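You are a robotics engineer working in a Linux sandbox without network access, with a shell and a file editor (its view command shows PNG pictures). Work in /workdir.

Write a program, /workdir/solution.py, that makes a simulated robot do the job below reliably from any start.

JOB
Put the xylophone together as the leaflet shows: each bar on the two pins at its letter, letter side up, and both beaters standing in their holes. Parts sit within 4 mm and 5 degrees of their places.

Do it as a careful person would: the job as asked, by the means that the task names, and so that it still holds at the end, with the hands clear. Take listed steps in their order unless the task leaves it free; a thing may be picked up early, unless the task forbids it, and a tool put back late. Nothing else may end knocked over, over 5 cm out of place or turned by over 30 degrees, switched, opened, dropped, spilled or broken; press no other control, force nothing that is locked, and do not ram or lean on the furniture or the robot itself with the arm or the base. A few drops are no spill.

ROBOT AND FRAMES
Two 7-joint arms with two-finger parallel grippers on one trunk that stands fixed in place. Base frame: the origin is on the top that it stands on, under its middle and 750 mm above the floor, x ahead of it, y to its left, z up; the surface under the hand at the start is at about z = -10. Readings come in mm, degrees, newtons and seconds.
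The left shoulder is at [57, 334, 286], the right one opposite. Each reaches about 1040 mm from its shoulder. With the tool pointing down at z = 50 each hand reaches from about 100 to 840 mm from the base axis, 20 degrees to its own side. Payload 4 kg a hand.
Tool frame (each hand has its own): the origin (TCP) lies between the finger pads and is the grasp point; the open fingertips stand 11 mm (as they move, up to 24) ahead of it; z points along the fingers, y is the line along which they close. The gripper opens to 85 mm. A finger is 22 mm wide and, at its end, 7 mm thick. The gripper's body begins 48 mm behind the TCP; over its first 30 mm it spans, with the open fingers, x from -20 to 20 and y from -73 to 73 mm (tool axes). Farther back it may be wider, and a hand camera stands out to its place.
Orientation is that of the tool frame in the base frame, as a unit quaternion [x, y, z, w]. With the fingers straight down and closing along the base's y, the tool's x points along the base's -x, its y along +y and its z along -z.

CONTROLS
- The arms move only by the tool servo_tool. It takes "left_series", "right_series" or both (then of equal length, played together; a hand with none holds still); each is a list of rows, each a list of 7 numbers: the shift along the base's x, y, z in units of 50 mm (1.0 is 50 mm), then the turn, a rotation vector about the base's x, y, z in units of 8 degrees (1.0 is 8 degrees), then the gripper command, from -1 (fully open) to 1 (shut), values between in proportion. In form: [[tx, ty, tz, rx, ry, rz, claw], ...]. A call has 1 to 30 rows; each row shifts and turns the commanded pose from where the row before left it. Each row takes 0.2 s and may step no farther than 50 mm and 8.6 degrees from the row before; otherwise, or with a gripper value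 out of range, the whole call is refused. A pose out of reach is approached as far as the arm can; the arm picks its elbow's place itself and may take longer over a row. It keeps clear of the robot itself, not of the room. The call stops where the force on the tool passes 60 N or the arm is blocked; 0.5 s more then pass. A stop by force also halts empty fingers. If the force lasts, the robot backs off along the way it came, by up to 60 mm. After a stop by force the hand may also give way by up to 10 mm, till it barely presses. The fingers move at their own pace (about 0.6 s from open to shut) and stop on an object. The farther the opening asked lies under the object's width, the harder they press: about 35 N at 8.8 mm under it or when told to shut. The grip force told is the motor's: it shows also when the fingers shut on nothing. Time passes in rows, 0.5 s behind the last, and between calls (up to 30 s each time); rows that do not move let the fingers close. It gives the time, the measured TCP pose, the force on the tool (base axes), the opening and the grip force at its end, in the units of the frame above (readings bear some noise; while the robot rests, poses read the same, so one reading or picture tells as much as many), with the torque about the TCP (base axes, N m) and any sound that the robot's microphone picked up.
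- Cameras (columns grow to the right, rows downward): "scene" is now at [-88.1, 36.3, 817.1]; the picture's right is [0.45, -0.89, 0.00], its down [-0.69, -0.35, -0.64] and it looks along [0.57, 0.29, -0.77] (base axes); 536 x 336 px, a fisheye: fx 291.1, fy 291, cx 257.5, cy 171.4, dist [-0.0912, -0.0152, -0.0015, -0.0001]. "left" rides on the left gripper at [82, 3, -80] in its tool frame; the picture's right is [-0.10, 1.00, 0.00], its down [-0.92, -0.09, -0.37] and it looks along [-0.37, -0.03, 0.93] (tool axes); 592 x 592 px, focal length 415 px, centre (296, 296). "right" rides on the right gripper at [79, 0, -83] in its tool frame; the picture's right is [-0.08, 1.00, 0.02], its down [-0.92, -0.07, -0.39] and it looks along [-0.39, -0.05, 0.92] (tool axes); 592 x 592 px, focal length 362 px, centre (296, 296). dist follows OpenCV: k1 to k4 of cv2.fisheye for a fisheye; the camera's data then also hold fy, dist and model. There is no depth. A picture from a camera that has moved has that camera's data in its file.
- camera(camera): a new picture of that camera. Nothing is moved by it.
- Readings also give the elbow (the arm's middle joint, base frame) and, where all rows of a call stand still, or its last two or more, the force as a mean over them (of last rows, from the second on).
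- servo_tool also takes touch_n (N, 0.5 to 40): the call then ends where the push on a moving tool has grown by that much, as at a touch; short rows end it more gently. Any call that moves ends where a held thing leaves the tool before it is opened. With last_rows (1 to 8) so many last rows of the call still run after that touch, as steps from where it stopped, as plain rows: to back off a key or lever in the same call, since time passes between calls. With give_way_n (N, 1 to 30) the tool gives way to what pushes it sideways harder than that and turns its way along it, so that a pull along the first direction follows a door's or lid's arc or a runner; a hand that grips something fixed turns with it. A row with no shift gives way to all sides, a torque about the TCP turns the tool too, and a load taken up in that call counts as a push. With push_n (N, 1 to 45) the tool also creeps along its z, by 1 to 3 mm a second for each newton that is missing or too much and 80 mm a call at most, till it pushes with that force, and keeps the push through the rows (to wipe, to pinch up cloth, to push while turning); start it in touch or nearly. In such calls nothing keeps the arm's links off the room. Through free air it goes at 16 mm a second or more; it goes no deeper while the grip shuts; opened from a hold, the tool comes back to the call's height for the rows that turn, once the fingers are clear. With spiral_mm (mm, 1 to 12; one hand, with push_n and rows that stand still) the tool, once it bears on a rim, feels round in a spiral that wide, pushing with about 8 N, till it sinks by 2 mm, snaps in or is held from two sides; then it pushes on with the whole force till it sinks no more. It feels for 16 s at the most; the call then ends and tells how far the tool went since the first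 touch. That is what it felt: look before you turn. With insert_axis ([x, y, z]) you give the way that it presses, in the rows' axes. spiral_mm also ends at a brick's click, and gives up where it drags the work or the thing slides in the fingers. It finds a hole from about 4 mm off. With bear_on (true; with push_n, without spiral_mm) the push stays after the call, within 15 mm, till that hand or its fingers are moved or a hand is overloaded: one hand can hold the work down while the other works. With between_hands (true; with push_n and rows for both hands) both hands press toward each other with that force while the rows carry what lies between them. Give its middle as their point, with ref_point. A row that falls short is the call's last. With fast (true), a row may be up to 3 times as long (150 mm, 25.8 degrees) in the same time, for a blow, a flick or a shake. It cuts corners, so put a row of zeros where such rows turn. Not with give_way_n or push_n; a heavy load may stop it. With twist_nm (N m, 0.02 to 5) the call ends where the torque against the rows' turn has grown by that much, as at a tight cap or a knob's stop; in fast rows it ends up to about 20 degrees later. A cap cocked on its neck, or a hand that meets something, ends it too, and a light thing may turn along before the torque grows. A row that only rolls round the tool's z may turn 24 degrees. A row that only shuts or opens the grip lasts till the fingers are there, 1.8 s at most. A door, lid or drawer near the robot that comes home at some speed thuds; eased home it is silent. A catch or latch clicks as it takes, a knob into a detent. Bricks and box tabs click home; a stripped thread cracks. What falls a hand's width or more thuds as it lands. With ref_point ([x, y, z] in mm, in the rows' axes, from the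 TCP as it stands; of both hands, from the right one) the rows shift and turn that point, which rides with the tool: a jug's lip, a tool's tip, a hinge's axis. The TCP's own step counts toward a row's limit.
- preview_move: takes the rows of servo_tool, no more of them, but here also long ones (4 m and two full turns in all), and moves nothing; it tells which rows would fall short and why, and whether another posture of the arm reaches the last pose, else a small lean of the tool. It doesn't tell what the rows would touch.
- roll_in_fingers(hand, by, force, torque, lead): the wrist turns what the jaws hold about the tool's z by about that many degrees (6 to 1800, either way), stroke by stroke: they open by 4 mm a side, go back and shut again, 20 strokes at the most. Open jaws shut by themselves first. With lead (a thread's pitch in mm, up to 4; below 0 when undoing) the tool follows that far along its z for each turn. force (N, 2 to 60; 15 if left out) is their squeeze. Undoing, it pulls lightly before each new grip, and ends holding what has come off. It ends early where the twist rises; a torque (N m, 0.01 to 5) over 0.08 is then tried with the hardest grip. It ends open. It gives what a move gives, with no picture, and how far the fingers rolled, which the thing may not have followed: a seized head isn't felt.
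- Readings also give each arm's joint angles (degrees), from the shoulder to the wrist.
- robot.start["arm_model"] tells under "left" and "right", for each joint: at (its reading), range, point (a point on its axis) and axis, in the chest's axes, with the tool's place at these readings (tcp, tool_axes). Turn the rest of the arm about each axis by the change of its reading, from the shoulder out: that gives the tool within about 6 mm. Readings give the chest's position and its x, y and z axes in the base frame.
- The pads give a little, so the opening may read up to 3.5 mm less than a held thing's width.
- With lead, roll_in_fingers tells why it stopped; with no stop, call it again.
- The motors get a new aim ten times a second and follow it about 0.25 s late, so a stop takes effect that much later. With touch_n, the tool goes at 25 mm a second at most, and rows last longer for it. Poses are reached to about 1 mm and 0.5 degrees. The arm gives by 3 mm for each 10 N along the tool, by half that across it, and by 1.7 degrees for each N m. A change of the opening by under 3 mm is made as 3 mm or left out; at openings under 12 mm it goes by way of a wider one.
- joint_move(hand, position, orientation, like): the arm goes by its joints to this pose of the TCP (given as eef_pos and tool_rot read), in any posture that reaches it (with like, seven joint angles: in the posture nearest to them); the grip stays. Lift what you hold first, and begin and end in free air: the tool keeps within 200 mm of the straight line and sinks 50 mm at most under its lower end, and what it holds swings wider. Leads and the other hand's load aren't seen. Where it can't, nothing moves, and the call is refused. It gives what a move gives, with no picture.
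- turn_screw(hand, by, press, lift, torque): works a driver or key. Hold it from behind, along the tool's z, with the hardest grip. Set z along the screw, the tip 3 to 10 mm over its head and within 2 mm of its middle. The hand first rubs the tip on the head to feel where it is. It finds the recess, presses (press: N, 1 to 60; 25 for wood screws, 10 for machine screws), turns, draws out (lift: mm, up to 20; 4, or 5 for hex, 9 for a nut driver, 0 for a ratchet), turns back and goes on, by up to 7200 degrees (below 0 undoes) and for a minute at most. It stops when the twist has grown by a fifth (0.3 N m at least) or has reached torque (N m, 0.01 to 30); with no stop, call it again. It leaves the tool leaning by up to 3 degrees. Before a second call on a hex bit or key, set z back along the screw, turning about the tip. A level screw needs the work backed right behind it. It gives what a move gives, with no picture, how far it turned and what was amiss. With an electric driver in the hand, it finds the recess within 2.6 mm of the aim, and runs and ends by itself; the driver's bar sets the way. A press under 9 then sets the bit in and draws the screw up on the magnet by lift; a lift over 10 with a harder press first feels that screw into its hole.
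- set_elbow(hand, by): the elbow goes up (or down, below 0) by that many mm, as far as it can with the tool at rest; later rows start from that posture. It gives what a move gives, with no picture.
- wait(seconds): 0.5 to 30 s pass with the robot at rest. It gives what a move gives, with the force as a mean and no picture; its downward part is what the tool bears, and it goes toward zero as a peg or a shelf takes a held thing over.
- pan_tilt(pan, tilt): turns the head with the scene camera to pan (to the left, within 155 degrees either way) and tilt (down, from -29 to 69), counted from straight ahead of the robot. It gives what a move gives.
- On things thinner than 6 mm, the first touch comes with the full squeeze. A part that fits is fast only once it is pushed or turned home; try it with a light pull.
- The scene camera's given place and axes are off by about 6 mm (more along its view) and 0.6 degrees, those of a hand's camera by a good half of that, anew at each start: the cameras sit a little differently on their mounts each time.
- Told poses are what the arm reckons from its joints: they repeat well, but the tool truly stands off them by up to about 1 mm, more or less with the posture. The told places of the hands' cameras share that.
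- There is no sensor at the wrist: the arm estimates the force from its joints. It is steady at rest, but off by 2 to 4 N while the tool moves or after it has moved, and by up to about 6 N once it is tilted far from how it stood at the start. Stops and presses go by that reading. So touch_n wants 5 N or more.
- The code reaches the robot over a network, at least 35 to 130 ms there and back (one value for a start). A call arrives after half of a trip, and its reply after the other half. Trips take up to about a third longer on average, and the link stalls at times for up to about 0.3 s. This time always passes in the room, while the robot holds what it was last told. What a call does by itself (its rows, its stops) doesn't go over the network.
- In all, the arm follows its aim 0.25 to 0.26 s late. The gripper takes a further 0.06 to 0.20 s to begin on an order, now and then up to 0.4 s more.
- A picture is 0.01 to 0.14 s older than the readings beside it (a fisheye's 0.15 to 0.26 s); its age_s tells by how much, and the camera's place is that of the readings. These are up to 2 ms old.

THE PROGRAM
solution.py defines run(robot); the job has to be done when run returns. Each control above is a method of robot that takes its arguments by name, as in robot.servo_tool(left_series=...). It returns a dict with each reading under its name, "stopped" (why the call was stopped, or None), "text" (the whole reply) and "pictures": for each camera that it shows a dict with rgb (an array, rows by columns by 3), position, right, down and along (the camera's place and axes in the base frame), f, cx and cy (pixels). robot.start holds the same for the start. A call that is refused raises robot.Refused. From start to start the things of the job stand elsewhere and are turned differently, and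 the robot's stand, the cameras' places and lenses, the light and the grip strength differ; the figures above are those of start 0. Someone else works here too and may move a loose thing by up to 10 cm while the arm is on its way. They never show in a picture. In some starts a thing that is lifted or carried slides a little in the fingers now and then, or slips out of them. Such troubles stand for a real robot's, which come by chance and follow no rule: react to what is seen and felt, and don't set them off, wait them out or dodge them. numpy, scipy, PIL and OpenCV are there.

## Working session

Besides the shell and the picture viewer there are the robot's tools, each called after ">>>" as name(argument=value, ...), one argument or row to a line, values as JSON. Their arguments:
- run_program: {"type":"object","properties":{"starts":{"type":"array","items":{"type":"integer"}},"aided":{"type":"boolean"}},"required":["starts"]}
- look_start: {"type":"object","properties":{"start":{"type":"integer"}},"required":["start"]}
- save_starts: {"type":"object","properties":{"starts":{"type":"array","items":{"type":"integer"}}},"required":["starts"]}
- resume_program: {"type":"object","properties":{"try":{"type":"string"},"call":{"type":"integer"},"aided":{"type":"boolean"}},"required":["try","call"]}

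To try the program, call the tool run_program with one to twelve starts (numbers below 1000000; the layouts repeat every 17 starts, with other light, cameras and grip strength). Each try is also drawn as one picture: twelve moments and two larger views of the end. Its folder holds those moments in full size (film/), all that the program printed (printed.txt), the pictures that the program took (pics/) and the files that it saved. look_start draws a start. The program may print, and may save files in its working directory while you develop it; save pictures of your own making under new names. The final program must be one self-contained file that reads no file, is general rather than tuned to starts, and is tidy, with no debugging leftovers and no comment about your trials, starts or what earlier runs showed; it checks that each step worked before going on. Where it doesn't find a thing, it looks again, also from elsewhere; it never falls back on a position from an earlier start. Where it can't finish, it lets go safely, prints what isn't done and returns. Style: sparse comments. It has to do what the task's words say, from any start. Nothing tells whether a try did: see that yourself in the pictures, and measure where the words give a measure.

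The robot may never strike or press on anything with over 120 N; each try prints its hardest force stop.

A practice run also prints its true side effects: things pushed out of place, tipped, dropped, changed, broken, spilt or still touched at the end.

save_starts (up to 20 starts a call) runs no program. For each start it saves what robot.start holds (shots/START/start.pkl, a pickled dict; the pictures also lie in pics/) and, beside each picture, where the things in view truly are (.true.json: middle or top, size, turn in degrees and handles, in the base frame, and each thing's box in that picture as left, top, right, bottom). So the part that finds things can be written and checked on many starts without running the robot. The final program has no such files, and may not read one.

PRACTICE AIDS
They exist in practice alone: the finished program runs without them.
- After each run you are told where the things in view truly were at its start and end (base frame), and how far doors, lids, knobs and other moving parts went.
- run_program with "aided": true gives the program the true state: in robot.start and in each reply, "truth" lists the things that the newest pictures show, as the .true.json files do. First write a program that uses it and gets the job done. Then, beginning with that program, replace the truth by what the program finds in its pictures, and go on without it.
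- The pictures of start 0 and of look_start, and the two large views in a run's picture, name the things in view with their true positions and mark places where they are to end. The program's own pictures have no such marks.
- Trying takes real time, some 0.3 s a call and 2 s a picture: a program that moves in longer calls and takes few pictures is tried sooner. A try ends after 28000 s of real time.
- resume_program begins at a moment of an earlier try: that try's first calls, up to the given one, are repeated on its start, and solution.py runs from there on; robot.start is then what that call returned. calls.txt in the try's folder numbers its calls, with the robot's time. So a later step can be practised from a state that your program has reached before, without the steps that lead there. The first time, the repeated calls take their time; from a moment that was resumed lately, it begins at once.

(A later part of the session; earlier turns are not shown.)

```bash
cd /workdir && cat src/i_job.py src/z_debug.py
```

```text
# ---------------------------------------------------------------- the job

class Job:
    def __init__(self, robot):
        self.rig = Rig(robot)
        self.hands = {name: Hand(self.rig, name) for name in SIDE}
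        self.table, self.mishap, self.abandoned, self.troubles = None, None, [], {}
        self.measured = self.frame_in_doubt = self.unsettled = False

    def use(self, name):
        """The named hand, once the other is out of its way."""
        for hand in self.hands.values():
            if hand.name != name:
                hand.park()
        if name:
            self.hands[name].unwind()
        return self.hands.get(name)

    def view_from(self, hand, tool):
        hand.travel(self.table, within_reach(hand.name, tool))
        return hand.look()

    def any_view(self, hand, tools, awkward=20, room=25):
        """A list with the view from the first of these poses that the hand can take easily, if there is one."""
        for tool in (within_reach(hand.name, tool) for tool in tools):
            if strain(hand.name, tool) < awkward and self.table.gaps([tool], hand.spheres()).min() > room:
                with suppress(NoWay):
                    return [self.view_from(hand, tool)]
        return []

    # ---- finding things

    def glance(self, pan):
        self.rig.call("pan_tilt", pan=float(pan), tilt=55)
        return self.rig.look("scene")

    def overview(self, z, yaws, scales, least):
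        """Rough poses of the frame and the leaflet, from the head."""
        self.use(None)
        for pan in (0, 25, -25):
            _, frame = spot_frame(self.glance(pan), z, yaws, scales)
            view = self.glance(heading(frame.p + [400, 0, 0]) + pan / 3)
            score, frame = spot_frame(view, z, yaws, scales)
            seen, leaflet = spot_leaflet(view, frame)
            log("overview", score, frame.p, heading(frame.R[:, 0]), frame.scale, seen, leaflet([0, 96, 0]))  #D
            if score > least and seen > 0.5:
                return frame, leaflet
        raise Trouble("the frame and the leaflet were not found")

    def lookouts(self, name, farther=False):
        y, side = self.table.middle, SIDE[name]
        places = ((400, 120, 10), (300, 540, -5), (300, 250, -10), (500, 500, 25)) if farther else ((470, 380, 22), (330, 400, 5))
        return [Pose([x, y + side * out, 380], pointing(0, lean)) for x, out, lean in places]

    def views_of(self, hand, target, angles):
        """Views of a point from round it, each given as a swing, a lean and a distance."""
        toward, views = heading(target - shoulder(hand.name)), []
        hand.opening = 85.0
        for swing, lean, distance in angles:
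            views += self.any_view(hand, [
                hand.viewpoint(target, distance + farther, toward + SIDE[hand.name] * swing * share, lean + more)
                for more in (0, 8, -12, 25) for share in (1, 0.6) for farther in (0, 80)])
        return views

    def measure(self):
        """Finds the frame exactly, calibrates the hands' cameras on it and notes what lies around."""
        rough, leaflet = self.overview(-5, [(-140, -40), (40, 140)], (0.88, 1.12), 0.55)
        self.table = Table(rough, leaflet)
        around, far, near = [], [], []
        for name in SIDE:
            hand = self.use(name)
            hand.opening = 85.0
            around += [self.view_from(hand, tool) for tool in self.lookouts(name)]
            own = self.views_of(hand, rough(30 * UP), ((80, 25, 330), (0, -12, 330), (0, 15, 380), (-80, 25, 330)))
            if len(own) < 2:
                raise Trouble(f"the {name} hand could not look at the frame")
            self.rig.cameras[name].green = np.median([board_green(view, rough) for view in own])
            far += own
            near += self.views_of(hand, rough(30 * UP), [(0, 10, 230)])
        frame, support = calibrate(far, rough, (24, 20, 16, 12, 9, 6, 4, 3))
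        if support < 70:
            raise Trouble("the frame could not be measured")
        frame, _ = calibrate(far + near + around, frame, (10, 7, 5, 3, 2, 2))
        log("calibrated", len(far), frame.p, heading(frame.R[:, 0]), round(frame.scale * 100, 2), support)  #D
        self.table = Table(frame, leaflet.shifted(frame.p - rough.p))
        for view in around:
            view.source.wood = table_warmth(view, frame) + 0.22
        note(frame=(frame.p, frame.R, frame.scale), cams={n: c.__dict__ for n, c in self.rig.cameras.items()}, leaflet=(self.table.leaflet.p, leaflet.R, leaflet.scale))  #D
        for view in around:
            self.notice_bars(view)
            self.notice_beaters(view)
        self.measured = True

    def in_the_open(self, view, thing):
        return self.table.frame_distance(np.linspace(thing.p, view.camera.p, 100)).min() > 0

    def notice_bars(self, view):
        """Notes the bars that the view shows lying on the table, and returns them."""
        table = self.table
        bars = find_bars(view, table.frame(BAR_HEIGHT * UP)[2], table.frame.scale)
        bars = {k: bar for k, bar in bars.items() if k not in table.seated and self.in_the_open(view, bar)}
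        log("   sees", " ".join(f"{NOTES[k]}({b.dbg[0]:.1f}" + (f",moved {np.linalg.norm(b.p - table.loose[k].p):.1f})" if k in table.loose else ")") for k, b in sorted(bars.items())))  #D
        table.loose.update(bars)
        return bars

    def notice_beaters(self, view):
        table = self.table
        seen = [beater for beater in find_beaters(view, table.frame(17 * UP)[2], table.frame.scale)
                if all(rod_distance(table.socket(i).p, beater.p, view.camera.p) > 20 for i in table.standing)]
        log("   beaters", [b(TIP * 0.46) for b in seen])  #D
        unseen = [old for old in table.beaters if all(np.linalg.norm(old.p - new.p) > 25 for new in seen)]
        table.beaters = (seen + unseen)[:2 - len(table.standing)]
        table.rest = first(spot_rest(view, beater(TIP / 2), table.frame) for beater in seen) or table.rest
        return seen

    def search(self, found):
        """Looks over the table, from more and more places, until `found()`."""
        names = sorted(SIDE, key=lambda name: self.hands[name].parked)
        for farther, name in itertools.product((False, True), names):
            for tool in self.lookouts(name, farther):
                if found():
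                    return
                hand = self.use(name)
                hand.opening = 85.0
                for view in self.any_view(hand, [tool]):
                    self.notice_bars(view)
                    self.notice_beaters(view)
        if not found():
            raise NotFound("it was not found")

    # ---- taking and letting go

    def choose(self, grasps, marks, distance=70):
        """The first grasp that keeps the marks in sight and with which an arm gets to the thing and on to the goal."""
        grasps = [grasp for grasp in grasps if self.hands[grasp.name].sees(grasp.hold(marks) + distance * UP)]
        grasps.sort(key=lambda grasp: grasp.cost + 25 * sum(map(grasp.is_like, self.abandoned)))
        for grasp in grasps[:8] + grasps[8:100:4]:
            hand = self.use(grasp.name)
            hand.opening = grasp.opening
            tool, put = grasp.tool_at(grasp.start), grasp.tool_at(grasp.goal)
            way = first(hand.routes(self.table, hand.aim, backed_off(tool, 70), hand.spin()))
            carry = first(hand.routes(self.table, tool.shifted(30 * UP), put.shifted(50 * UP)))
            if way and carry and hand.reaches(way, [tool], carry[:1], carry, [put]):
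                log("   grasp", grasp.name, "cost", grasp.cost, "hold", grasp.hold.p, turn_between(pointing(0), grasp.hold.R)[1], "open", grasp.opening, "goal", grasp.goal.p, put.R[:, 2])  #D
                return grasp
        return None

    def reach_for(self, hand, grasp, lies_right):
        """Goes in until the thing is between the jaws, as `lies_right(view)` has to confirm."""
        tool = grasp.tool_at(grasp.start)
        hand.move([backed_off(tool, 45), backed_off(tool, 20)], 20.0)
        stopped = hand.push([tool], 5.0, touch_n=9)
        if stopped: log("   touched", hand.pose().p - tool.p)  #D
        blocked = hand.pose().p[2] > tool.p[2] + 4
        if blocked:
            self.table.misses.append(tool([0, 0, 18]))
        if blocked or not lies_right(hand.look()):
            self.table.forget(grasp.start)
            hand.move([backed_off(tool, 70)], 20.0)
            raise Trouble("it is not between the jaws")
        if stopped:
            hand.rise(1.5)

    def grip(self, hand, grasp, width, load, radius):
        gap = hand.jaws(0)
        log("   gap", gap - width, hand.reading("wrist_force"), hand.reading("joint angles"))  #D
        self.table.forget(grasp.start)
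        if abs(gap + 1 - width) > 3:
            self.table.misses.append(hand.aim([0, 0, 18]))
            hand.jaws(grasp.opening)
            raise Trouble("the jaws missed it")
        grasp.hold = hand.pose().inverse() @ grasp.start
        hand.grasp, hand.load = grasp, np.c_[grasp.hold(load), np.full(len(load), radius)]
        hand.rise(30, 10.0)

    def lay_down(self, hand, goal):
        tool = hand.grasp.tool_at(goal)
        hand.travel(self.table, tool.shifted(30 * UP))
        hand.push([tool.shifted(-UP)], 4.0, touch_n=7)
        hand.let_go(hand.grasp.opening)
        hand.move([within_reach(hand.name, backed_off(hand.aim, 70))], 20.0)

    # ---- bars

    def advance_bar(self, k):
        table = self.table
        if k not in table.loose:
            self.look_for_bar(k)
        if k in table.seated:
            return
        plans = (mountings, self.mount_bar), (bar_relayings, self.relay_bar), (draggings, self.drag_bar)
        for ways, act in plans if table.loose[k].R[2, 2] > 0.7 else [(turnings, self.turn_bar)]:
            grasp = self.choose(ways(table, k), holes_of(k) + BAR_HEIGHT * UP)
            if grasp:
                log("  ", ways.__name__)  #D
                hand = self.hands[grasp.name]
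                self.approach_bar(hand, grasp, k)
                act(hand, grasp, k)
                return
        raise Trouble("no hand can take it")

    def study_bar(self, k, place):
        """Looks from several sides for the bar near this place, however it lies; tells whether it was found."""
        table, hand = self.table, self.use(nearer_hand(place))
        for distance in (380, 260):
            place = np.array([*place[:2], table.frame.p[2]])
            views = self.views_of(hand, place, ((80, -5, distance), (0, 25, distance), (-80, -5, distance)))
            rough = len(views) > 1 and spot_stray_bar(views, k, place, table.frame.scale, table.woodwork())
            note2(table, k, place)  #D
            if not rough:
                return False
            place = rough.p
        bar = fit_stray_bar(views, rough, k)
        log("   STRAY", bar and (bar(-7 * UP), Rotation.from_matrix(bar.R).as_euler("ZYX", degrees=True)))  #D
        if bar and apart(same_way_round(bar, table.slot(k)), table.slot(k), holes_of(k)) < 4:
            table.seated.add(k)
        elif bar:
            table.loose[k] = bar
        return bool(bar)

    def look_for_bar(self, k):
        """Looks where the last mishap was, then for a bar that lies flat, then closely all over the table."""
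        table = self.table
        if self.mishap is None or not self.study_bar(k, self.mishap):
            try:
                self.search(lambda: k in table.loose)
            except NotFound:
                if not any(self.study_bar(k, place) for place in points([260, 480], table.middle + np.linspace(-450, 450, 4), 0)):
                    raise

    def approach_bar(self, hand, grasp, k):
        table, view = self.table, self.view_from(hand, backed_off(grasp.tool_at(grasp.start), 70))
        flat = table.lies_flat(grasp.start)
        bar = self.notice_bars(view).get(k) if flat else refit_stray_bar(view, grasp.start, k)
        if not bar:
            del table.loose[k]
            raise Trouble("it is not where it was seen")
        bar = table.loose[k] = same_way_round(bar @ rolled(2) if flat and not shows_letter(view, bar) else bar, grasp.start)
        if apart(bar, grasp.start, holes_of(k)) > 6:
            raise Trouble("it does not lie as it seemed to")
        grasp.start = bar

    def take_bar(self, hand, grasp, k, fit=fit_held_bar):
        def lies_right(view):
            seen = fit(view, bar, k)
            return seen and apart(seen, bar, holes_of(k)) < 6

        bar = grasp.start
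        self.reach_for(hand, grasp, lies_right)
        body = points(np.linspace(-0.5, 0.5, 11) * (BAR_LENGTH[k] - 14), [-6, 6], -7)
        self.grip(hand, grasp, width_held(grasp.hold), body, 8.0)

    def turn_bar(self, hand, grasp, k):
        """The other hand takes the bar over from its lettered side and lays it down."""
        table, taker, offer = self.table, self.hands[opposite(hand.name)], grasp.tool_at(grasp.goal)
        hold = receiving(grasp.goal, grasp.hold)
        spots = free_spots(table, grasp.start, table.slot(k), Pose(BAR_HEIGHT * UP, np.eye(3)), bar_rim(k), (0, 90, 180, 270))
        spot = first(spot for spot in spots for cost, name, _ in takings(table, spot @ hold.inverse(), BAR_WIDTH, grasp.start)
                     if name == taker.name and cost < 15)
        if not spot:
            raise Trouble("there is no room to lay it down")
        onward = Grasp(0, taker.name, 40.0, hold, spot, spot)
        self.take_bar(hand, grasp, k, refit_stray_bar)
        hand.travel(table, offer)
        bar = refit_stray_bar(hand.look(), hand.pose() @ grasp.hold, k)
        if not bar:
            raise Trouble("it is not seen in the jaws")
        taker.opening = 46.0
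        taker.travel(table, backed_off(onward.tool_at(bar), 70))
        taker.move([onward.tool_at(bar)], 5.0, touch_n=12)
        if abs(taker.jaws(0) - width_held(hold)) < 4:
            taker.grasp, taker.load = onward, np.c_[(hold @ grasp.hold.inverse())(hand.load[:, :3]), hand.load[:, 3]]
        else:
            hand, taker = taker, hand
        log("   handover", taker.reading("finger_gap"), taker.reading("wrist_force"), hand.reading("wrist_force")); self.rig.look("scene")  #D
        hand.let_go(46)
        hand.move([backed_off(hand.aim, 90)], 15.0)
        hand.park()
        self.lay_down(taker, taker.grasp.start)
        self.mishap = taker.aim.p
        self.notice_bars(taker.look())

    def relay_bar(self, hand, grasp, k):
        self.take_bar(hand, grasp, k)
        self.lay_down(hand, grasp.goal)
        self.notice_bars(hand.look())

    def drag_bar(self, hand, grasp, k):
        tool = grasp.tool_at(grasp.start)
        hand.opening = 0.0
        hand.move([backed_off(tool, 40), tool.shifted(10 * UP)], 15.0)
        if hand.push([tool.shifted(-6 * UP)], 2.0, touch_n=6):
            hand.push([hand.aim.shifted((grasp.goal.p - grasp.start.p) * [1, 1, 0])], 3.0, push_n=8)
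        log("   dragged", hand.pose().p - tool.p, hand.reading("wrist_force"))  #D
< truncated lines 295-326 >
... its pins")

    def mount_bar(self, hand, grasp, k):
        table = self.table
        self.take_bar(hand, grasp, k)
        pin = (PIN_TOP - SEAT) * table.frame.scale
        hand.travel(table, grasp.tool_at(grasp.goal).shifted((pin + 22) * UP))
        self.frame_in_doubt = True
        self.line_up_bar(hand, grasp, k, pin + 8)
        seat = grasp.tool_at(grasp.goal)
        # There is no room for a finger beside a seated bar, so there the bar slides the last bit down its pins.
        tips = seat(points([-11, 11], 0, FINGERTIP))[:, 2].min()
        short = 0.5 + (grasp.goal.p[2] - tips if {k - 1, k + 1} & table.seated else 0)
        stopped = hand.push([seat.shifted(min(short, pin - 10) * UP)], 4.0, touch_n=8)
        log("   down", bool(stopped), hand.pose().p - seat.p, short, hand.reading("wrist_force"))  #D
        if stopped and hand.pose().p[2] - seat.p[2] > pin - 8:
            raise Trouble("it did not go onto its pins")
        self.frame_in_doubt = False
        hand.let_go(BAR_WIDTH * table.frame.scale + 8)
        hand.rise(70)
        if not is_seated(hand.look(), table.slot(k), k):
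            raise Trouble("it does not sit on its pins")
        table.seated.add(k)

    # ---- beaters

    def advance_beater(self):
        table = self.table
        self.search(lambda: table.beaters)
        rough, socket, name = next_beater(table)
        beater = self.study_beater(self.use(name), rough)
        for ways, act, distance in ((beater_grasps, self.stand_beater, 0), (beater_relayings, self.relay_beater, 70)):
            grasps = ways(table, beater, socket)
            for grasp in grasps:
                grasp.cost += 0 if self.hands[grasp.name].sees(grasp.hold(TIP) + distance * UP) else 25
            grasp = self.choose(grasps, [[BALL_RADIUS, 0, 0]], distance)
            if grasp:
                log("  ", ways.__name__, socket)  #D
                hand = self.hands[grasp.name]
                self.take_beater(hand, grasp)
                act(hand, grasp, socket)
                return
        raise Trouble("no hand can take it")

    def study_beater(self, hand, rough):
        """Measures the beater's height and slope from both of its sides."""
        table, views, beater = self.table, [], None
        hand.opening = 0.0
        for side in (1, -1):
            views += self.any_view(hand, [hand.viewpoint(rough([-80, side * aside, 0]), distance, heading(rough.R[:, 0]) + yaw, lean)
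                                          for aside in (85, 55) for distance in (250, 310, 380)
                                          for yaw in (0, 180) for lean in (0, 15, -15)])
        for view in views:
            for seen in self.notice_beaters(view):
                if len(views) == 2 and np.linalg.norm(seen.p - rough.p) < 25:
                    beater = beater or fit_lying_beater(views, seen, view.camera.p)
        table.beaters = [other for other in table.beaters if np.linalg.norm(other.p - rough.p) >= 25]
        if not beater:
            raise Trouble("it is not where it was seen")
        log("   studied", beater(TIP * 0.46), np.degrees(np.arccos(beater.R[2, 0])))  #D
        table.beaters.append(beater)
        return beater

    def take_beater(self, hand, grasp):
        def lies_right(view):
            seen = fit_beater([view], beater, [3, 3, 2, 0.01, 1, 2], (14, 10, 6, 4, 3), (8, 35, 0))
            return seen and apart(seen, beater, [0 * TIP, TIP / 2]) < 5

        beater = grasp.start
        if not lies_right(self.view_from(hand, backed_off(grasp.tool_at(beater), 70))):
            raise Trouble("it is not where it was seen")
        self.reach_for(hand, grasp, lies_right)
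        self.grip(hand, grasp, 2 * SHAFT_RADIUS * beater.scale, np.linspace(0 * TIP, TIP + [7, 0, 0], 14), 8.0)

    def relay_beater(self, hand, grasp, _):
        self.lay_down(hand, grasp.goal)

    def measure_held_beater(self, hand, grasp, hover):
        """Measures the hold with the tip seen against the green board, near the pose `hover`."""
        table, sight = self.table, hover.R @ (grasp.hold(TIP) - hand.eye.camera.p)
        behind = (hover @ grasp.hold)(TIP)
        behind += sight * (table.frame(BOARD_TOP * UP)[2] - behind[2]) / sight[2]
        backdrops = table.frame([[55, 100, BOARD_TOP], [185, -82, BOARD_TOP], [135, SLOT_Y, BOARD_TOP]])
        for view in self.any_view(hand, [hover.shifted(backdrop - behind) for backdrop in backdrops] + [hover], 60, 8):
            beater = fit_held_beater(view, hand.pose() @ grasp.hold, hand.pose()([0, 0, 18]))
            if not beater:
                raise Trouble("it is not seen in the jaws")
            grasp.hold = hand.pose().inverse() @ beater

    def insert_beater(self, hand, grasp, socket):
        """Whether the beater went to the bottom of its socket."""
        table, lift = self.table, (SOCKET_DEPTH + 42) * UP
        self.measure_held_beater(hand, grasp, grasp.tool_at(grasp.goal).shifted(lift))
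        view = self.view_from(hand, grasp.tool_at(grasp.goal).shifted(lift))
        held = hand.pose() @ grasp.hold
        seen = fit_beater([view], held, [3, 0.5, 3, 0.01, 0.01, 0.01], (8, 5, 3), (16, 0, 0))
        if not seen or np.linalg.norm(seen.p - held.p) > 2:
            return False
        frame = fit_socket(view, table.frame, socket) or table.frame
        seat = grasp.tool_at(grasp.goal).shifted(frame.p - table.frame.p)
        hand.move([seat.shifted((SOCKET_DEPTH + 10) * UP)], 10.0)
        hand.push([seat.shifted(-6 * UP)], 3.0, touch_n=7)
        log("   down", hand.pose().p - seat.p, hand.reading("wrist_force"))  #D
        if hand.pose().p[2] - seat.p[2] > 6:
            hand.push([hand.aim] * 2, 1.0, push_n=8, spiral_mm=5, insert_axis=[0, 0, -1])
            log("   spiral", hand.pose().p - seat.p, hand.reading("wrist_force"))  #D
        home = -3.5 < hand.pose().p[2] - seat.p[2] < 6
        if not home:
            hand.push([seat.shifted(lift)], 10.0)
        return home

    def stand_beater(self, hand, grasp, socket):
        self.frame_in_doubt = True
        if not any(self.insert_beater(hand, grasp, socket) for _ in range(3)):
            raise Trouble("it did not go into its hole")
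        self.frame_in_doubt = False
        hand.let_go(24)
        hand.push([backed_off(hand.aim, 50)], 15.0)
        self.inspect_socket(hand, socket)
        if socket not in self.table.standing:
            raise Trouble("it does not stand in its hole")

    def inspect_socket(self, hand, socket):
        """Notes whether a beater stands in the socket, and returns how far its ball is from upright."""
        table, place = self.table, self.table.socket(socket)
        table.standing.add(socket)
        backdrop, toward = table.frame(SOCKETS[socket] * [1, 1.5, 0]), heading(place.p - shoulder(hand.name))
        tools = [hand.viewpoint(place.p, distance, toward + swing, lean)
                 for distance in (200, 280) for swing in (0, 45, -45, 90, -90) for lean in (0, 15, 30, 45)]
        tools.sort(key=lambda tool: rod_distance(place.p, backdrop, tool(hand.eye.camera.p)) + strain(hand.name, tool))
        for view in (view for skip in range(3) for view in self.any_view(hand, tools[skip::3])):
            beater = fit_standing_ball(view, place)
            log("   ball", beater and beater.p - place.p)  #D
            if beater:
                return (beater.p - place.p) * [1, 1, 0]
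        table.standing.remove(socket)
        return 0 * UP

    def straighten_beater(self, socket):
        """If the beater leans in its socket, the fingers ease its ball back over the middle."""
        table, place = self.table, self.table.socket(socket)
        hand = self.use(nearer_hand(place.p))
        offset = self.inspect_socket(hand, socket)
        if np.linalg.norm(offset) < 4.5:
            table.upright |= table.standing & {socket}
            return
        tool = easing(table, hand.name, socket, offset)
        behind = tool.shifted(6 * unit(offset))
        hand.opening = 1.35 * BALL_RADIUS * place.scale
        hand.travel(table, backed_off(behind, 50))
        hand.move([behind], 10.0)
        hand.move([tool.shifted(-offset)] * 3 + [behind.shifted(-offset)], 1.0)
        hand.move([behind, backed_off(behind, 50)], 10.0)

    # ---- the whole

    def confirm_frame(self):
        """Whether a hand finds the frame about where it is thought to be; a small shift is followed."""
        table = self.table
        for view in self.views_of(self.use(nearer_hand(table.frame.p)), table.frame(30 * UP), [(0, 15, 380)]):
            frame, support = refit_frame(view, table.frame, table.seated, 8)
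            log("   confirm", table.frame.inverse()(frame.p), turn_between(table.frame.R, frame.R)[2], support)  #D
            if support >= 120 - 7 * len(table.seated):
                if apart(frame, table.frame, LETTERS) > 2:
                    table.frame = Pose([*frame.p[:2], table.frame.p[2]], frame.R, frame.scale)
                return True
        return False

    def relocate_frame(self):
        table, was = self.table, self.table.frame
        if not self.confirm_frame():
            yaws = heading(was.R[:, 0]) + np.array([-50, 50])
            table.frame, table.leaflet = self.overview(was.p[2], [yaws], (was.scale, was.scale + 0.001), 0.3)
            if not self.confirm_frame():
                table.frame = was
                raise Trouble("the frame was not found again")

    def inspect_bars(self):
        """Looks at the whole row of bars and takes those that are missing off the list."""
        table = self.table
        hand = self.use(min(SIDE, key=lambda name: self.hands[name].parked))
        hand.opening, seen = 85.0, set()
        for middle in (3, 8, 0, 11):
            target = table.slot(middle).p
            toward = heading(target - shoulder(hand.name))
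            tools = [hand.viewpoint(target, distance, share * toward, lean)
                     for distance in (330, 400) for share in (0, 0.5, 1) for lean in (10, 25, 40, -5)]
            for view in self.any_view(hand, tools) if table.seated - seen else ():
                seen |= {k for k in table.seated if bar_likeness(view, table.slot(k), k)[0] > 0.8 and shows_letter(view, table.slot(k))}
        log("   inspected", table.seated - seen)  #D
        table.seated &= seen

    def recover(self):
        """Draws the hands back and lays down what they still hold."""
        for hand in sorted(self.hands.values(), key=lambda hand: bool(hand.grasp)):
            if not hand.parked:
                self.rig.look("scene"); hand.look()  #D
                if hand.grasp and hand.reading("finger_gap") > 4:
                    self.abandoned.append(hand.grasp)
                    self.hands[opposite(hand.name)].park()
                    hand.push([within_reach(hand.name, hand.aim.shifted(np.clip(300 - hand.aim.p[2], 0, 50) * UP))], 20.0)
                    self.lay_down(hand, hand.grasp.start)
                else:
                    hand.let_go(hand.opening)
                    hand.push([within_reach(hand.name, backed_off(hand.aim, np.clip(320 - hand.aim.p[2], 0, 50)))], 20.0)
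                self.mishap = hand.aim([0, 0, 70])
        if self.frame_in_doubt:
            self.frame_in_doubt = False
            self.relocate_frame()

    def insist(self, what, step, done, attempts=8):
        """Repeats the step until its work is done, and notes what last went wrong."""
        self.troubles.setdefault(what, "it is not in its place")
        for _ in range(attempts):
            if done():
                return
            try:
                if self.unsettled:
                    self.recover()
                self.unsettled = False
                step()
            except Trouble as trouble:
                log("TROUBLE", trouble)  #D
                self.troubles[what], self.unsettled = trouble, True
                if isinstance(trouble, NotFound):
                    return

    def assemble(self):
        table = self.table
        for k in range(12) if not SKIP_BARS else ():
            log("BAR", NOTES[k])  #D
            self.insist(f"bar {NOTES[k]}", lambda: self.advance_bar(k), lambda: k in table.seated)
        for count in (1, 2):
            log("BEATER", count)  #D
            self.insist("beater", self.advance_beater, lambda: len(table.standing) >= count)
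        self.insist("bars", self.inspect_bars, lambda: False, 1)
        for socket in (0, 1):
            log("BEATER UP", socket)  #D
            table.standing.add(socket)
            self.insist("beater", lambda: self.straighten_beater(socket), lambda: socket not in table.standing - table.upright)

    def undone(self):
        if not self.measured:
            return ["frame"]
        return [f"bar {NOTES[k]}" for k in range(12) if k not in self.table.seated] + ["beater"] * (2 - len(self.table.upright))

    def clear_hands(self):
        self.insist("hands", lambda: self.use(None), lambda: all(hand.parked for hand in self.hands.values()), 3)


def run(robot):
    job = Job(robot)
    job.insist("frame", job.measure, lambda: job.measured, 3)
    for _ in range(2):
        if job.measured and job.undone():
            job.assemble()
    job.clear_hands()
    for what in job.undone():
        print(f"Not done: {what} ({job.troubles[what]}).")

np.set_printoptions(precision=2,suppress=True,linewidth=200)
def log(*a): print(*a)
SKIP_BARS=False
#RUNONLY
import pickle, time, traceback
_LOG=open('log.txt','w'); _N=[0]
def log(*a): _LOG.write(' '.join(f'{x:.2f}' if isinstance(x,float) else str(x) for x in a)+'\n'); _LOG.flush()
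def keep(rig,name,data):
    pickle.dump((name,{'pictures':{name:data}},{k:v for k,v in rig.readings.items() if k!='pictures'}),open(f'v{_N[0]:03d}.pkl','wb'))
    log(f'  [v{_N[0]:03d} {name} t={rig.readings["time"]:.0f}]'); _N[0]+=1
def note2(table,k,place): pickle.dump((k,place,table.woodwork()),open(f'stray{_N[0]:03d}.pk','wb'))
def note(**k): pickle.dump(k,open('cal.pk','wb'))
_run=run
def run(robot):
    try: _run(robot)
    except Exception: log(traceback.format_exc()); raise
    import resource; log('cpu',time.process_time(),'rss',resource.getrusage(resource.RUSAGE_SELF).ru_maxrss//1024)
    o=robot.camera(camera='scene')
    if 'truth' in o: pickle.dump(o['truth'],open('end.pk','wb'))
DROPS=2
if DROPS:
    _rng=np.random.default_rng(DROPS); _dropped=set(); _take=Job.take_bar
    def take_bar(self,hand,grasp,k,*a):
        _take(self,hand,grasp,k,*a)
        if k in _dropped or k%2!=DROPS%2: return
        _dropped.add(k); g=grasp.tool_at(grasp.goal); d=unit((g.p-hand.aim.p)*[1,1,0])*_rng.uniform(0,90)
        up=hand.aim.shifted(_rng.uniform(45,70)*UP); roll=_rng.uniform(25,50)*_rng.choice([-1,1])
        hand.push([within_reach(hand.name,p) for p in (up,spun(up.shifted(d),[roll,0,0]))],25.)
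        hand.jaws(50); hand.push([within_reach(hand.name,up.shifted(d))],25.); hand.jaws(0)
        raise Trouble('TEST DROP')
    Job.take_bar=take_bar
```

```bash
cd /workdir && sed -n 290,332p src/i_job.py && cat src/c_frame.py src/e_beaters.py && cat dev/ed.py dev/build.py dev/ev.py
```

```text
        hand.opening = 0.0
        hand.move([backed_off(tool, 40), tool.shifted(10 * UP)], 15.0)
        if hand.push([tool.shifted(-6 * UP)], 2.0, touch_n=6):
            hand.push([hand.aim.shifted((grasp.goal.p - grasp.start.p) * [1, 1, 0])], 3.0, push_n=8)
        log("   dragged", hand.pose().p - tool.p, hand.reading("wrist_force"))  #D
        hand.push([hand.aim.shifted(20 * UP)], 10.0)
        hand.opening = grasp.opening
        hand.move([within_reach(hand.name, backed_off(hand.aim, 60))], 15.0)
        self.notice_bars(hand.look())

    def slot_in_view(self, view, k):
        """The slot as this view shows it; near views tell little about the way along the frame, so that counts less."""
        table = self.table
        frame, support = refit_frame(view, table.frame, table.seated | {k}, 2)
        slot = frame @ table.frame.inverse() @ table.slot(k)
        along, across, _ = (slot.p - table.slot(k).p) @ frame.R
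        log("   frame", along, across, turn_between(table.frame.R, frame.R)[2], support)  #D
        if support < 15 or abs(across) > 3.5:
            raise Trouble("the frame is not where it was")
        return Pose(table.slot(k).p + frame.R @ [np.clip(along, -1.6, 1.6) / 2, across, 0], slot.R, slot.scale)

    def line_up_bar(self, hand, grasp, k, height):
        """Holds the bar over its pins; the bar and the frame are measured in the same picture."""
        for tolerance in (0.7, 0.9, 1.1, 1.3, 1.5):
            view, tool = hand.look(), hand.pose()
            bar = fit_held_bar(view, tool @ grasp.hold, k)
            if bar is None:
                raise Trouble("it is not seen in the jaws")
            grasp.hold = tool.inverse() @ bar
            grasp.goal = same_way_round(self.slot_in_view(view, k), bar)
            goal = grasp.goal.shifted(height * UP)
            error = goal(holes_of(k)) - bar(holes_of(k))
            log("   error", (error @ goal.R).ravel())  #D
            if (np.abs(error) < tolerance * np.array([1, 1, 3])).all():
                return
            hand.move([grasp.tool_at(goal)], 10.0)
        raise Trouble("it could not be lined up with its pins")

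    def mount_bar(self, hand, grasp, k):
        table = self.table
        self.take_bar(hand, grasp, k)
        pin = (PIN_TOP - SEAT) * table.frame.scale
        hand.travel(table, grasp.tool_at(grasp.goal).shifted((pin + 22) * UP))
# ---------------------------------------------------------------- frame and leaflet

def rail_point(k, side, z):
    return np.array([SLOT_X[0] + 34.0 * k, SLOT_Y + side * (HOLE_OFFSET[0] - 2.208 * k), z])


def spot_frame(view, table, yaws, scales):
    """Rough pose of the frame from its pattern of green, and how well that matches (up to 1)."""
    slots = np.linspace(0, 11, 16)
    green = np.vstack([points(np.linspace(-212, 212, 20), [-92, SLOT_Y], BOARD_TOP),
                       points(np.linspace(-212, 85, 16), [92, 110], BOARD_TOP),
                       points(SLOT_X + 17, -111, BOARD_TOP), points([-213, 213], [-105, -80, 0, 15], BOARD_TOP)])
    other = np.vstack([[rail_point(k, side, 30) for k in slots for side in (1, -1)],
                       points(np.linspace(115, 205, 8), 102, 45),
                       points(np.linspace(-212, 212, 16), [-130, 130], 8),
                       points([-233, 233], np.linspace(-110, 110, 9), 8)])
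    level = view.green_level(points(np.arange(120, 460, 12), np.arange(-360, 360, 12), table))

    def score(P):
        q = view.project(P)
        seen = ramp(level - sample(view.redness, q), 0.1) * view.shows(q)
        return (seen[:, :len(green)].mean(1) - seen[:, len(green):].mean(1)) / 2

    return search_on_table(score, np.vstack([green, other]), table, [(130, 480), (-330, 330)], yaws, scales)


def spot_leaflet(view, frame):
    """Pose of the middle of the leaflet's lower edge: its paper is less warm than what lies around."""
    along, rise = np.linspace(-0.46, 0.46, 12), np.linspace(0.06, 0.94, 9)

    def border(gap):
        flat = np.vstack([points(along, [-1.4 * gap, 1 + 1.4 * gap], 0), points([-0.5 - gap, 0.5 + gap], rise, 0)])
        return flat[:, [0, 1, 1]] * [LEAFLET_WIDTH, LEAFLET_HEIGHT * LEAFLET_SLOPE, LEAFLET_HEIGHT]

    def score(P):
        warmth = view.read(view.redness + view.yellowness, P).reshape(len(P), 4, -1)
        paper = np.median(warmth[:, :2], axis=(1, 2), keepdims=True)
        warm = ramp(warmth - paper - 0.1, 0.1)
        return (warm[:, 2:] - warm[:, :2]).mean((1, 2)) / 2

    x, y, table = frame.p
    return search_on_table(score, np.vstack([border(gap) for gap in (-0.05, -0.012, 0.015, 0.05)]), table,
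                           [(x + 60, x + 400), (y - 240, y + 240)], [(-125, -55)], (0.85, 1.15))


def frame_outline(eye, filled):
    """The frame's edges against its green board, as seen from `eye` in the frame's own axes."""
    parts = []
    for side in (1, -1):
        if eye[1] * side < BOARD_Y:
            parts.append(segment([-212, side * BOARD_Y, BOARD_TOP], [212, side * BOARD_Y, BOARD_TOP], [0, -side, 0], 16))
        if eye[0] * side < BOARD_X:
            parts.append(segment([side * BOARD_X, -110, BOARD_TOP], [side * BOARD_X, 85, BOARD_TOP], [-side, 0, 0], 12))
        for flank in (1, -1):
            beside = (eye[1] - rail_point((eye[0] - SLOT_X[0]) / 34, side, 0)[1]) * flank
            if not -25 < beside < 15:
                half, z = (RAIL_FOOT, BOARD_TOP) if beside > 0 else (RAIL_CROWN, RAIL_TOP)
                out = np.array([0, flank, 0])
                parts.append(segment(rail_point(-0.3, side, z) + half * out, rail_point(11.3, side, z) + half * out, out, 80))
        for k in set(range(12)) - set(filled):
            sight = rail_point(k, side, RAIL_TOP) - eye
            lowest = RAIL_TOP - 9 * sight[2] / max(abs(sight[1]), 1)
            across = unit(np.cross(UP, sight))
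            for out in (across, -across) if lowest < 58 else ():
                parts.append(segment(rail_point(k, side, lowest) + PIN_RADIUS * out,
                                     rail_point(k, side, 63) + PIN_RADIUS * out, out, 5))
    z = BOARD_TOP if eye[0] < BLOCK_X[0] else BLOCK_TOP
    parts.append(segment([BLOCK_X[0], 94, z], [BLOCK_X[0], 112, z], [-1, 0, 0], 8))
    z = BOARD_TOP if eye[1] < BLOCK_Y[0] else BLOCK_TOP
    parts.append(segment([110, BLOCK_Y[0], z], [200, BLOCK_Y[0], z], [0, -1, 0], 20))
    return np.concatenate(parts, 1)


def find_mark(view, pose, at, dark):
    """Pixel of the middle of the dark hole or light letter near a point of a level face, or None."""
    steps = np.linspace(-14, 14, 81)
    patch = at + lattice(steps, steps, 0)[:, :, 0]
    q = view.project(pose(patch))
    if not view.shows(q, 0).all():
        return None
    image = sample(view.light, q, cv2.INTER_CUBIC) * (-1 if dark else 1)
    ground, peak = np.median(image[:, 20:-20]), np.percentile(image[15:-15, 20:-20], 97)
    above = image - ground - (0.5 if dark else 0.3) * (peak - ground)
    _, labels, stats, _ = cv2.connectedComponentsWithStats((above > 0).astype(np.uint8))
    inside = (stats[:, :2] > 0).all(1) & (stats[:, :2] + stats[:, 2:4] < 81).all(1) & (stats[:, 4] > 15)
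    blob = inside[labels]
    if peak - ground < 25 or blob.sum() < (570 if dark else 200):
        return None
    return view.project(pose(np.average(patch[blob], 0, None if dark else above[blob])))


def board_green(view, frame):
    return view.green_level(frame(points(np.arange(-210, 211, 10), np.arange(-110, 111, 10), BOARD_TOP)))


class FrameMatch(Match):
    """Edges, letters and sockets of the frame found in a view near where they are expected."""

    def __init__(self, view, frame, reach, filled=()):
        super().__init__(view)
        outline = frame_outline(frame.inverse()(view.camera.p), filled)
        found, n, strength = view.edges(view.green_excess, frame, outline, reach)
        outer, inner = sample(view.redness, np.stack([found + 3 * n, found - 2.5 * n]))
        self.add(outline[0], found, n, (strength > 2.5) & (outer < view.source.green) & (inner > view.source.green))
        for at in np.vstack([LETTERS, SOCKETS]):
            pixel = find_mark(view, frame, at, dark=at[2] > BOARD_TOP)
            if pixel is not None:
                self.add([at, at], [pixel, pixel], 2.5 * np.eye(2), [True, True])


def fit_socket(view, frame, socket):
    """The frame, shifted so that this socket's rim lies where the view shows it; None if it isn't seen."""
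    def shifted(x):
        return frame.shifted(frame.R @ x)

    outline = np.stack([SOCKETS[socket] + SOCKET_RADIUS * circle(40), np.cross(UP, circle(40)), circle(40)])
    shifts = points(np.arange(-7, 7.1), np.arange(-7, 7.1), 0)
    inner, outer = (view.read(view.light, frame(outline[0] + by * outline[2] + shifts[:, None])) + 5 for by in (-2, 2))
    x = shifts[ramp(1 - inner / outer, 0.3).mean(1).argmax()]
    for reach in (4, 3, 2):
        found, n, strength = view.edges(view.light, shifted(x), outline, reach)
        match = Match(view)
        match.add(outline[0], found, n, strength > 4)
        x = robust_step(lambda y: match.residuals(shifted(y)), x, [10, 10, 0.01], reach / 3)
    log("   socket", x, match.support(shifted(x)))  #D
    return shifted(x) if match.support(shifted(x))[0] >= 22 else None


def slid(frame, x):
    return frame.nudged(np.r_[x[:3], 0, 0, x[3]])


def calibrate(views, frame, reaches):
    """Fits the frame's pose and scale together with the mounts of both hand cameras; also returns the least support."""
    def unpack(x):
        fitted = slid(frame, x)
        fitted.scale += x[4] / 100
        mounts = dict(zip(sources, x[5:17].reshape(2, 6)))
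        return fitted, mounts, [v.told.nudged(mounts[v.source] + own) for v, own in zip(views, x[17:].reshape(-1, 6))]

    def residuals(x):
        fitted, _, cameras = unpack(x)
        return np.concatenate([match.residuals(fitted, camera) for match, camera in zip(matches, cameras)])

    sources = list(dict.fromkeys(view.source for view in views))
    sigma = [30, 30, 30, 10, 10] + [3, 3, 10, 0.4, 0.4, 0.4] * 2 + ([0.25] * 3 + [0.03] * 3) * len(views)
    x, fitted = np.zeros(len(sigma)), frame
    x[5:17] = np.concatenate([source.mount for source in sources])
    for reach in reaches:
        matches = [FrameMatch(view, fitted, reach) for view in views]
        x = robust_step(residuals, x, sigma, reach / 3)
        fitted, mounts, cameras = unpack(x)
        for view, camera in zip(views, cameras):
            view.camera, view.source.mount = camera, mounts[view.source]
    log("   support", [sum(match.support(fitted)) for match in matches])  #D
    return fitted, min(sum(match.support(fitted)) for match in matches)


def refit_frame(view, frame, filled, doubt):
    """The frame as one view shows it, up to about `doubt` mm from `frame`, and the fit's support."""
    x = np.zeros(4)
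    for reach in np.ceil(np.geomspace(3 * doubt, 2, 7)):
        match = FrameMatch(view, slid(frame, x), reach, filled)
        x = robust_step(lambda y: match.residuals(slid(frame, y)), x, [doubt, doubt, 0.6, doubt / 5], reach / 3)
    return slid(frame, x), sum(match.support(slid(frame, x)))


# ---------------------------------------------------------------- beaters
# A beater's own axes: origin in the middle of its ball, x from the tip to the ball.

TIP = np.array([-SHAFT_LENGTH, 0.0, 0.0])


def beater_pose(ball, axis, scale):
    across = unit(np.cross(UP, axis))
    return Pose(ball, np.c_[unit(axis), across, np.cross(unit(axis), across)], scale)


def ball_outline(middle, radius, eye, count):
    sight = unit(eye - middle)
    across = unit(np.cross(sight, [1, 0, 0]))
    sine = radius / np.linalg.norm(eye - middle)
    outward = circle(count)[:, :2] @ [across, np.cross(sight, across)] * np.sqrt(max(1 - sine ** 2, 0)) + sine * sight
    return np.stack([middle + radius * outward, np.cross(sight, outward), outward])


def shaft_outline(eye):
    sight = unit(eye * [0, 1, 1])
    sine = SHAFT_RADIUS / max(np.hypot(*eye[1:]), SHAFT_RADIUS)
    sides = [sine * sight + side * np.sqrt(1 - sine ** 2) * np.cross(sight, [1, 0, 0]) for side in (1, -1)]
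    return np.concatenate([segment(0.97 * TIP + SHAFT_RADIUS * out, 0.12 * TIP + SHAFT_RADIUS * out, out, 40) for out in sides], 1)


def tip_outline(eye):
    """The end of the shaft is bevelled; of the bevel's two rims, the one that stands out farther is seen."""
    _, tangent, outward = ball_outline(TIP, 0, eye, 48)
    radial = unit(outward * [0, 1, 1])
    end, shoulder_rim = TIP + 3.5 * radial, TIP + [2.5, 0, 0] + SHAFT_RADIUS * radial
    P = np.where(((end - shoulder_rim) * outward).sum(1, keepdims=True) > 0, end, shoulder_rim)
    return np.stack([P, tangent, outward])[:, outward[:, 0] < 0.6 * outward[:, 0].min()]


class BeaterMatch(Match):
    """Outlines of a beater's ball, shaft and tip found in a view near where they are expected."""

    def __init__(self, view, beater, reach):
        super().__init__(view)
        eye = beater.inverse()(view.camera.p)
        ball = ball_outline(0 * UP, BALL_RADIUS, eye, 40)
        found, n, strength = view.edges(view.rgb, beater, ball, reach)
        inner, outer = sample(view.redness, np.stack([0.8 * found + 0.2 * view.project(beater.p) - n, found + 3 * n]))
        self.add(ball[0], found, n, (strength > 2.5) & (inner > outer + 0.12))
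        own = np.median(view.read(view.tones, beater(np.linspace(0.2 * TIP, 0.95 * TIP, 30))), 0)
        for outline, faintest in ((shaft_outline(eye), 0.018), (tip_outline(eye), 0.06)):
            found, n, strength = view.edges(view.tones, beater, outline, reach)
            unlike = np.abs(sample(view.tones, found - 2.5 * n) - own)
            self.add(outline[0], found, n, (strength > faintest) & (unlike < [0.6, 0.7, 0.6]).all(1))


def fit_beater(views, beater, sigma, reaches, needed):
    """The beater's pose that suits the views best; None unless each shows enough of its ball, shaft and tip."""
    x = np.zeros(6)
    for reach in reaches:
        matches = [BeaterMatch(view, beater.nudged(x), reach) for view in views]
        x = robust_step(lambda y: np.concatenate([match.residuals(beater.nudged(y)) for match in matches]), x, sigma, reach / 3)
    support = np.min([match.support(beater.nudged(x)) for match in matches], 0)
    log("   beater fit", x, support)  #D
    return beater.nudged(x) if (support >= needed).all() else None


def find_balls(view, z):
    """Points on the level z where a round spot is much redder than its surroundings."""
    plane = view.ground(z, 1.5, 270)
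    q = view.project(plane)
    redness = sample(view.redness, q)
    ring = cv2.circle(np.zeros((25, 25), np.float32), (12, 12), 12, 1)
    disc = cv2.getStructuringElement(cv2.MORPH_ELLIPSE, (9, 9))
    contrast = (cv2.erode(redness, disc) - cv2.filter2D(redness, -1, ring / ring.sum())) * view.shows(q, 10)
    for i, j in np.argwhere((contrast > 0.3) & (contrast == cv2.dilate(contrast, np.ones((21, 21))))):
        ball = plane[i, j]
        level = np.median(view.read(view.redness, ball + 5 * circle(12))) - min(contrast[i, j] / 2, 0.35)
        for _ in range(3):
            ball = np.average(plane, (0, 1), np.dstack([(np.linalg.norm(plane - ball, axis=2) < 17) & (redness > level)] * 3) + 1e-12)
        if (view.read(view.redness, ball + 20 * circle(36)) > level).mean() < 0.35:
            yield ball


def shaft_axes(view, ball, scale):
    """The likeliest directions of a pale shaft that ends in the ball: the tone steps sharply at both its sides."""
    axes = circle(540)
    line = ball - axes[:, None] * np.linspace(22, 145, 25)[:, None] * scale
    strip = line[:, :, None] + np.cross(UP, axes)[:, None, None] * np.linspace(-8.25, 8.25, 12)[:, None]
    steps = np.linalg.norm(ramp(np.diff(view.read(view.tones, strip), axis=2), 0.15).mean(1), axis=2)
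    score = steps[:, :4].max(1) * steps[:, -4:].max(1)
    above = view.read(view.tones, line) - np.median(view.read(view.tones, ball + 7 * circle(12)), 0)
    pale = ((above[..., 0] > -0.1) & (above[..., 1] < -0.9)).mean(1) > 0.7
    peaks = np.flatnonzero(pale & (score == np.max([np.roll(score * pale, by) for by in range(-4, 5)], 0)))
    return axes[peaks[np.argsort(-score[peaks])[:3]]]


def find_beaters(view, z, scale):
    """The beaters that lie at about the level z."""
    beaters = []
    for ball in find_balls(view, z):
        fits = (fit_beater([view], beater_pose(ball, axis, scale), [6, 6, 6, 0.01, 3, 4], (6, 5, 4, 3, 2, 2), (22, 58, 0))
                for axis in shaft_axes(view, ball, scale))
        beaters.append(first(fits))
    return [beater for beater in beaters if beater]


def fit_lying_beater(views, seen, eye):
    """The beater from two views; `seen` is from one, taken at `eye`, which leaves its slope open."""
    sight = eye - seen(TIP)
    guesses = (beater_pose(seen.p, seen.p - seen(TIP) - rise * sight / sight[2], seen.scale) for rise in (0, -12, 12, -24, 24))
    fitted = first(fit_beater(views, guess, [10, 10, 10, 0.01, 6, 6], (10, 8, 6, 4, 3, 2, 2), (20, 50, 0)) for guess in guesses)
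    return fitted and beater_pose(fitted.p, fitted.R[:, 0], fitted.scale)


def fit_held_beater(view, expected, grip):
    """The beater between the jaws, where it may have slid along or swung about the point `grip`."""
    def slipped(along, angle):
        R = turn(angle * expected.R[:, 1])
        return Pose(grip + R @ (expected([along, 0, 0]) - grip), R @ expected.R, expected.scale)

    slips = sorted(itertools.product(range(-24, 25, 6), range(-24, 25, 4)), key=np.linalg.norm)
    with_tip = first(fit_beater([view], slipped(*slip), [5, 0.7, 5, 0.01, 5, 0.7], (16, 10, 6, 4, 3), (18, 20, 8)) for slip in slips)
    return with_tip or fit_beater([view], expected, [5, 0.7, 1, 0.01, 0.1, 0.7], (16, 10, 6, 4, 3), (25, 20, 0))


def fit_standing_ball(view, place):
    """The standing beater whose ball the view shows near that of `place`, or None."""
    rim, shifts = ball_outline(0 * UP, BALL_RADIUS, place.inverse()(view.camera.p), 24)[0], points(*[np.arange(-20, 21, 2)] * 2, 0)
    inner, outer = (view.read(view.redness, place(size * rim) + shifts[:, None]) for size in (0.75, 1.2))
    score = ramp(inner - outer, 0.4).mean(1)
    guess = place.shifted(shifts[score.argmax()])
    return fit_beater([view], guess, [0.3, 6, 6, 0.01, 3, 3], (8, 6, 4, 3), (22, 0, 0)) if score.max() > 0.55 else None


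def spot_rest(view, near, frame):
    """Pose of the beaters' rest, which is darker and browner than the table, or None if it isn't near that point."""
    own = np.vstack([points([-52, -48, 48, 52], np.linspace(-33, 33, 10), 12), points(np.linspace(-40, 40, 8), [-5, 5], 4)])
    around = np.vstack([points([-62, 62], np.linspace(-33, 33, 8), 7), points([-50, 50], [-42, 42], 7),
                        points([-37, 37], [-32, -24, -16, 16, 24, 32], 7), points([-24, -8, 8, 24], [-12, 12], 2)])
    brown = view.tones @ np.float32([-0.7, 0.5, 0.5])
    plain = view.project(near + points(np.arange(-90, 91, 6), np.arange(-90, 91, 6), 0))
    light = sample(view.light, plain)
    level = np.median(sample(brown, plain[light >= np.median(light)])) + 0.38

    def score(P):
        q = view.project(P)
        seen = ramp(sample(brown, q) - level, 0.15) * view.shows(q)
        return (seen[:, :len(own)].mean(1) - seen[:, len(own):].mean(1)) / 2

    likeness, rest = search_on_table(score, np.vstack([own, around]), frame.p[2], near[:2, None] + [-75, 75],
                                     [(0, 60), (60, 120), (120, 180)], (frame.scale, frame.scale + 0.001))
    log("   rest", likeness, rest.p, heading(rest.R[:, 0]))  #D
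    return rest if likeness > 0.5 else None


def sub(f,a,b):
    f='/workdir/src/'+f
    import glob; f=glob.glob(f+'*')[0]
    s=open(f).read(); assert s.count(a)==1,(f,a,s.count(a)); open(f,'w').write(s.replace(a,b))
def between(f,a,b,new):
    import glob; f=glob.glob('/workdir/src/'+f+'*')[0]
    s=open(f).read(); i=s.index(a); j=s.index(b,i+1) if b else len(s); open(f,'w').write(s[:i]+new+s[j:])
import glob,sys,re
src=''.join(open(f).read() for f in sorted(glob.glob('/workdir/src/[a-y]_*.py')))
open('/workdir/dev/lib.py','w').write(src+open('/workdir/src/z_debug.py').read().split('#RUNONLY')[0])
if 'final' in sys.argv: src=''.join(l for l in src.splitlines(True) if not l.rstrip().endswith('#D'))
else: src+=open('/workdir/src/z_debug.py').read()
if 'lib' not in sys.argv: open('/workdir/solution.py','w').write(src)
import sys; sys.path.insert(0,'dev')
from t1 import *
import re
n=sys.argv[1] if len(sys.argv)>1 else sorted(os.listdir('runs'))[-1][:3]
for run in sorted(glob.glob(f'runs/{n}_*'),key=lambda r:int(re.findall(r'start(\d+)',r)[0])):
    L=open(run+'/log.txt').read().splitlines(); msg=''
    if os.path.exists(run+'/end.pk'):
        T=pickle.load(open(run+'/end.pk','rb')); T=T['things'] if isinstance(T,dict) else T
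        F0=cal(run)[0]; t=[t for t in T if t['name']=='xylophone frame'][0]; mv=np.linalg.norm(F0.p[:2]-t['centre'][:2])
        F=Pose([*t['centre'][:2],t['foot_top_z'][0]],F0.R if abs(wrap(heading(F0.R[:,0])-t['yaw']))<.6 else turn(t['yaw']*UP),F0.scale); tb=Table(F,F); e=[]
        for k in range(12):
            b=[t for t in T if t['name']==('low ' if k<7 else 'high ')+NOTES[k].lower()+' note bar']
            d=np.linalg.norm(tb.slot(k)(-7*UP)-b[0]['centre']) if b else 999; e.append(d)
            if d>3 or b[0]['tilt']>2: msg+=f' BAD {NOTES[k]} {d:.0f}'
        bt=[(round(float(min(np.linalg.norm((tb.socket(i)(TIP*.463)-t['centre'])*[1,1,.3]) for i in (0,1))),1),t['tilt']) for t in T if t['name']=='beater']
        msg+=f' frame moved {mv:.1f} bars<={max([x for x in e if x<=3]+[0]):.1f} beaters {bt}'
    msg+=' nudges %d'%(sum(l.startswith('   ball') for l in L[([i for i,l in enumerate(L) if l.startswith('BEATER UP')]+[len(L)])[0]:])-2)
    print(run[5:],[l for l in L if ' t=' in l][-1].split()[-1],msg); cur=''; v=''; cnt={}
    for l in L:
        if l.startswith(('BAR','BEATER')): cur=l
        if l.startswith('  [v'): v=l[3:7]
        if 'TEST DROP' not in l and re.search('TROUBLE|!!|relayings|handover|draggings|spiral|  short|Error|STRAY',l): 
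            key=(cur,re.sub(r'[-\d. ]+','',l)); cnt[key]=cnt.get(key,0)+1
            if cnt[key]<=2: print('  ',cur,v,re.sub(r' +',' ',l.strip().replace('array',''))[:100])
```

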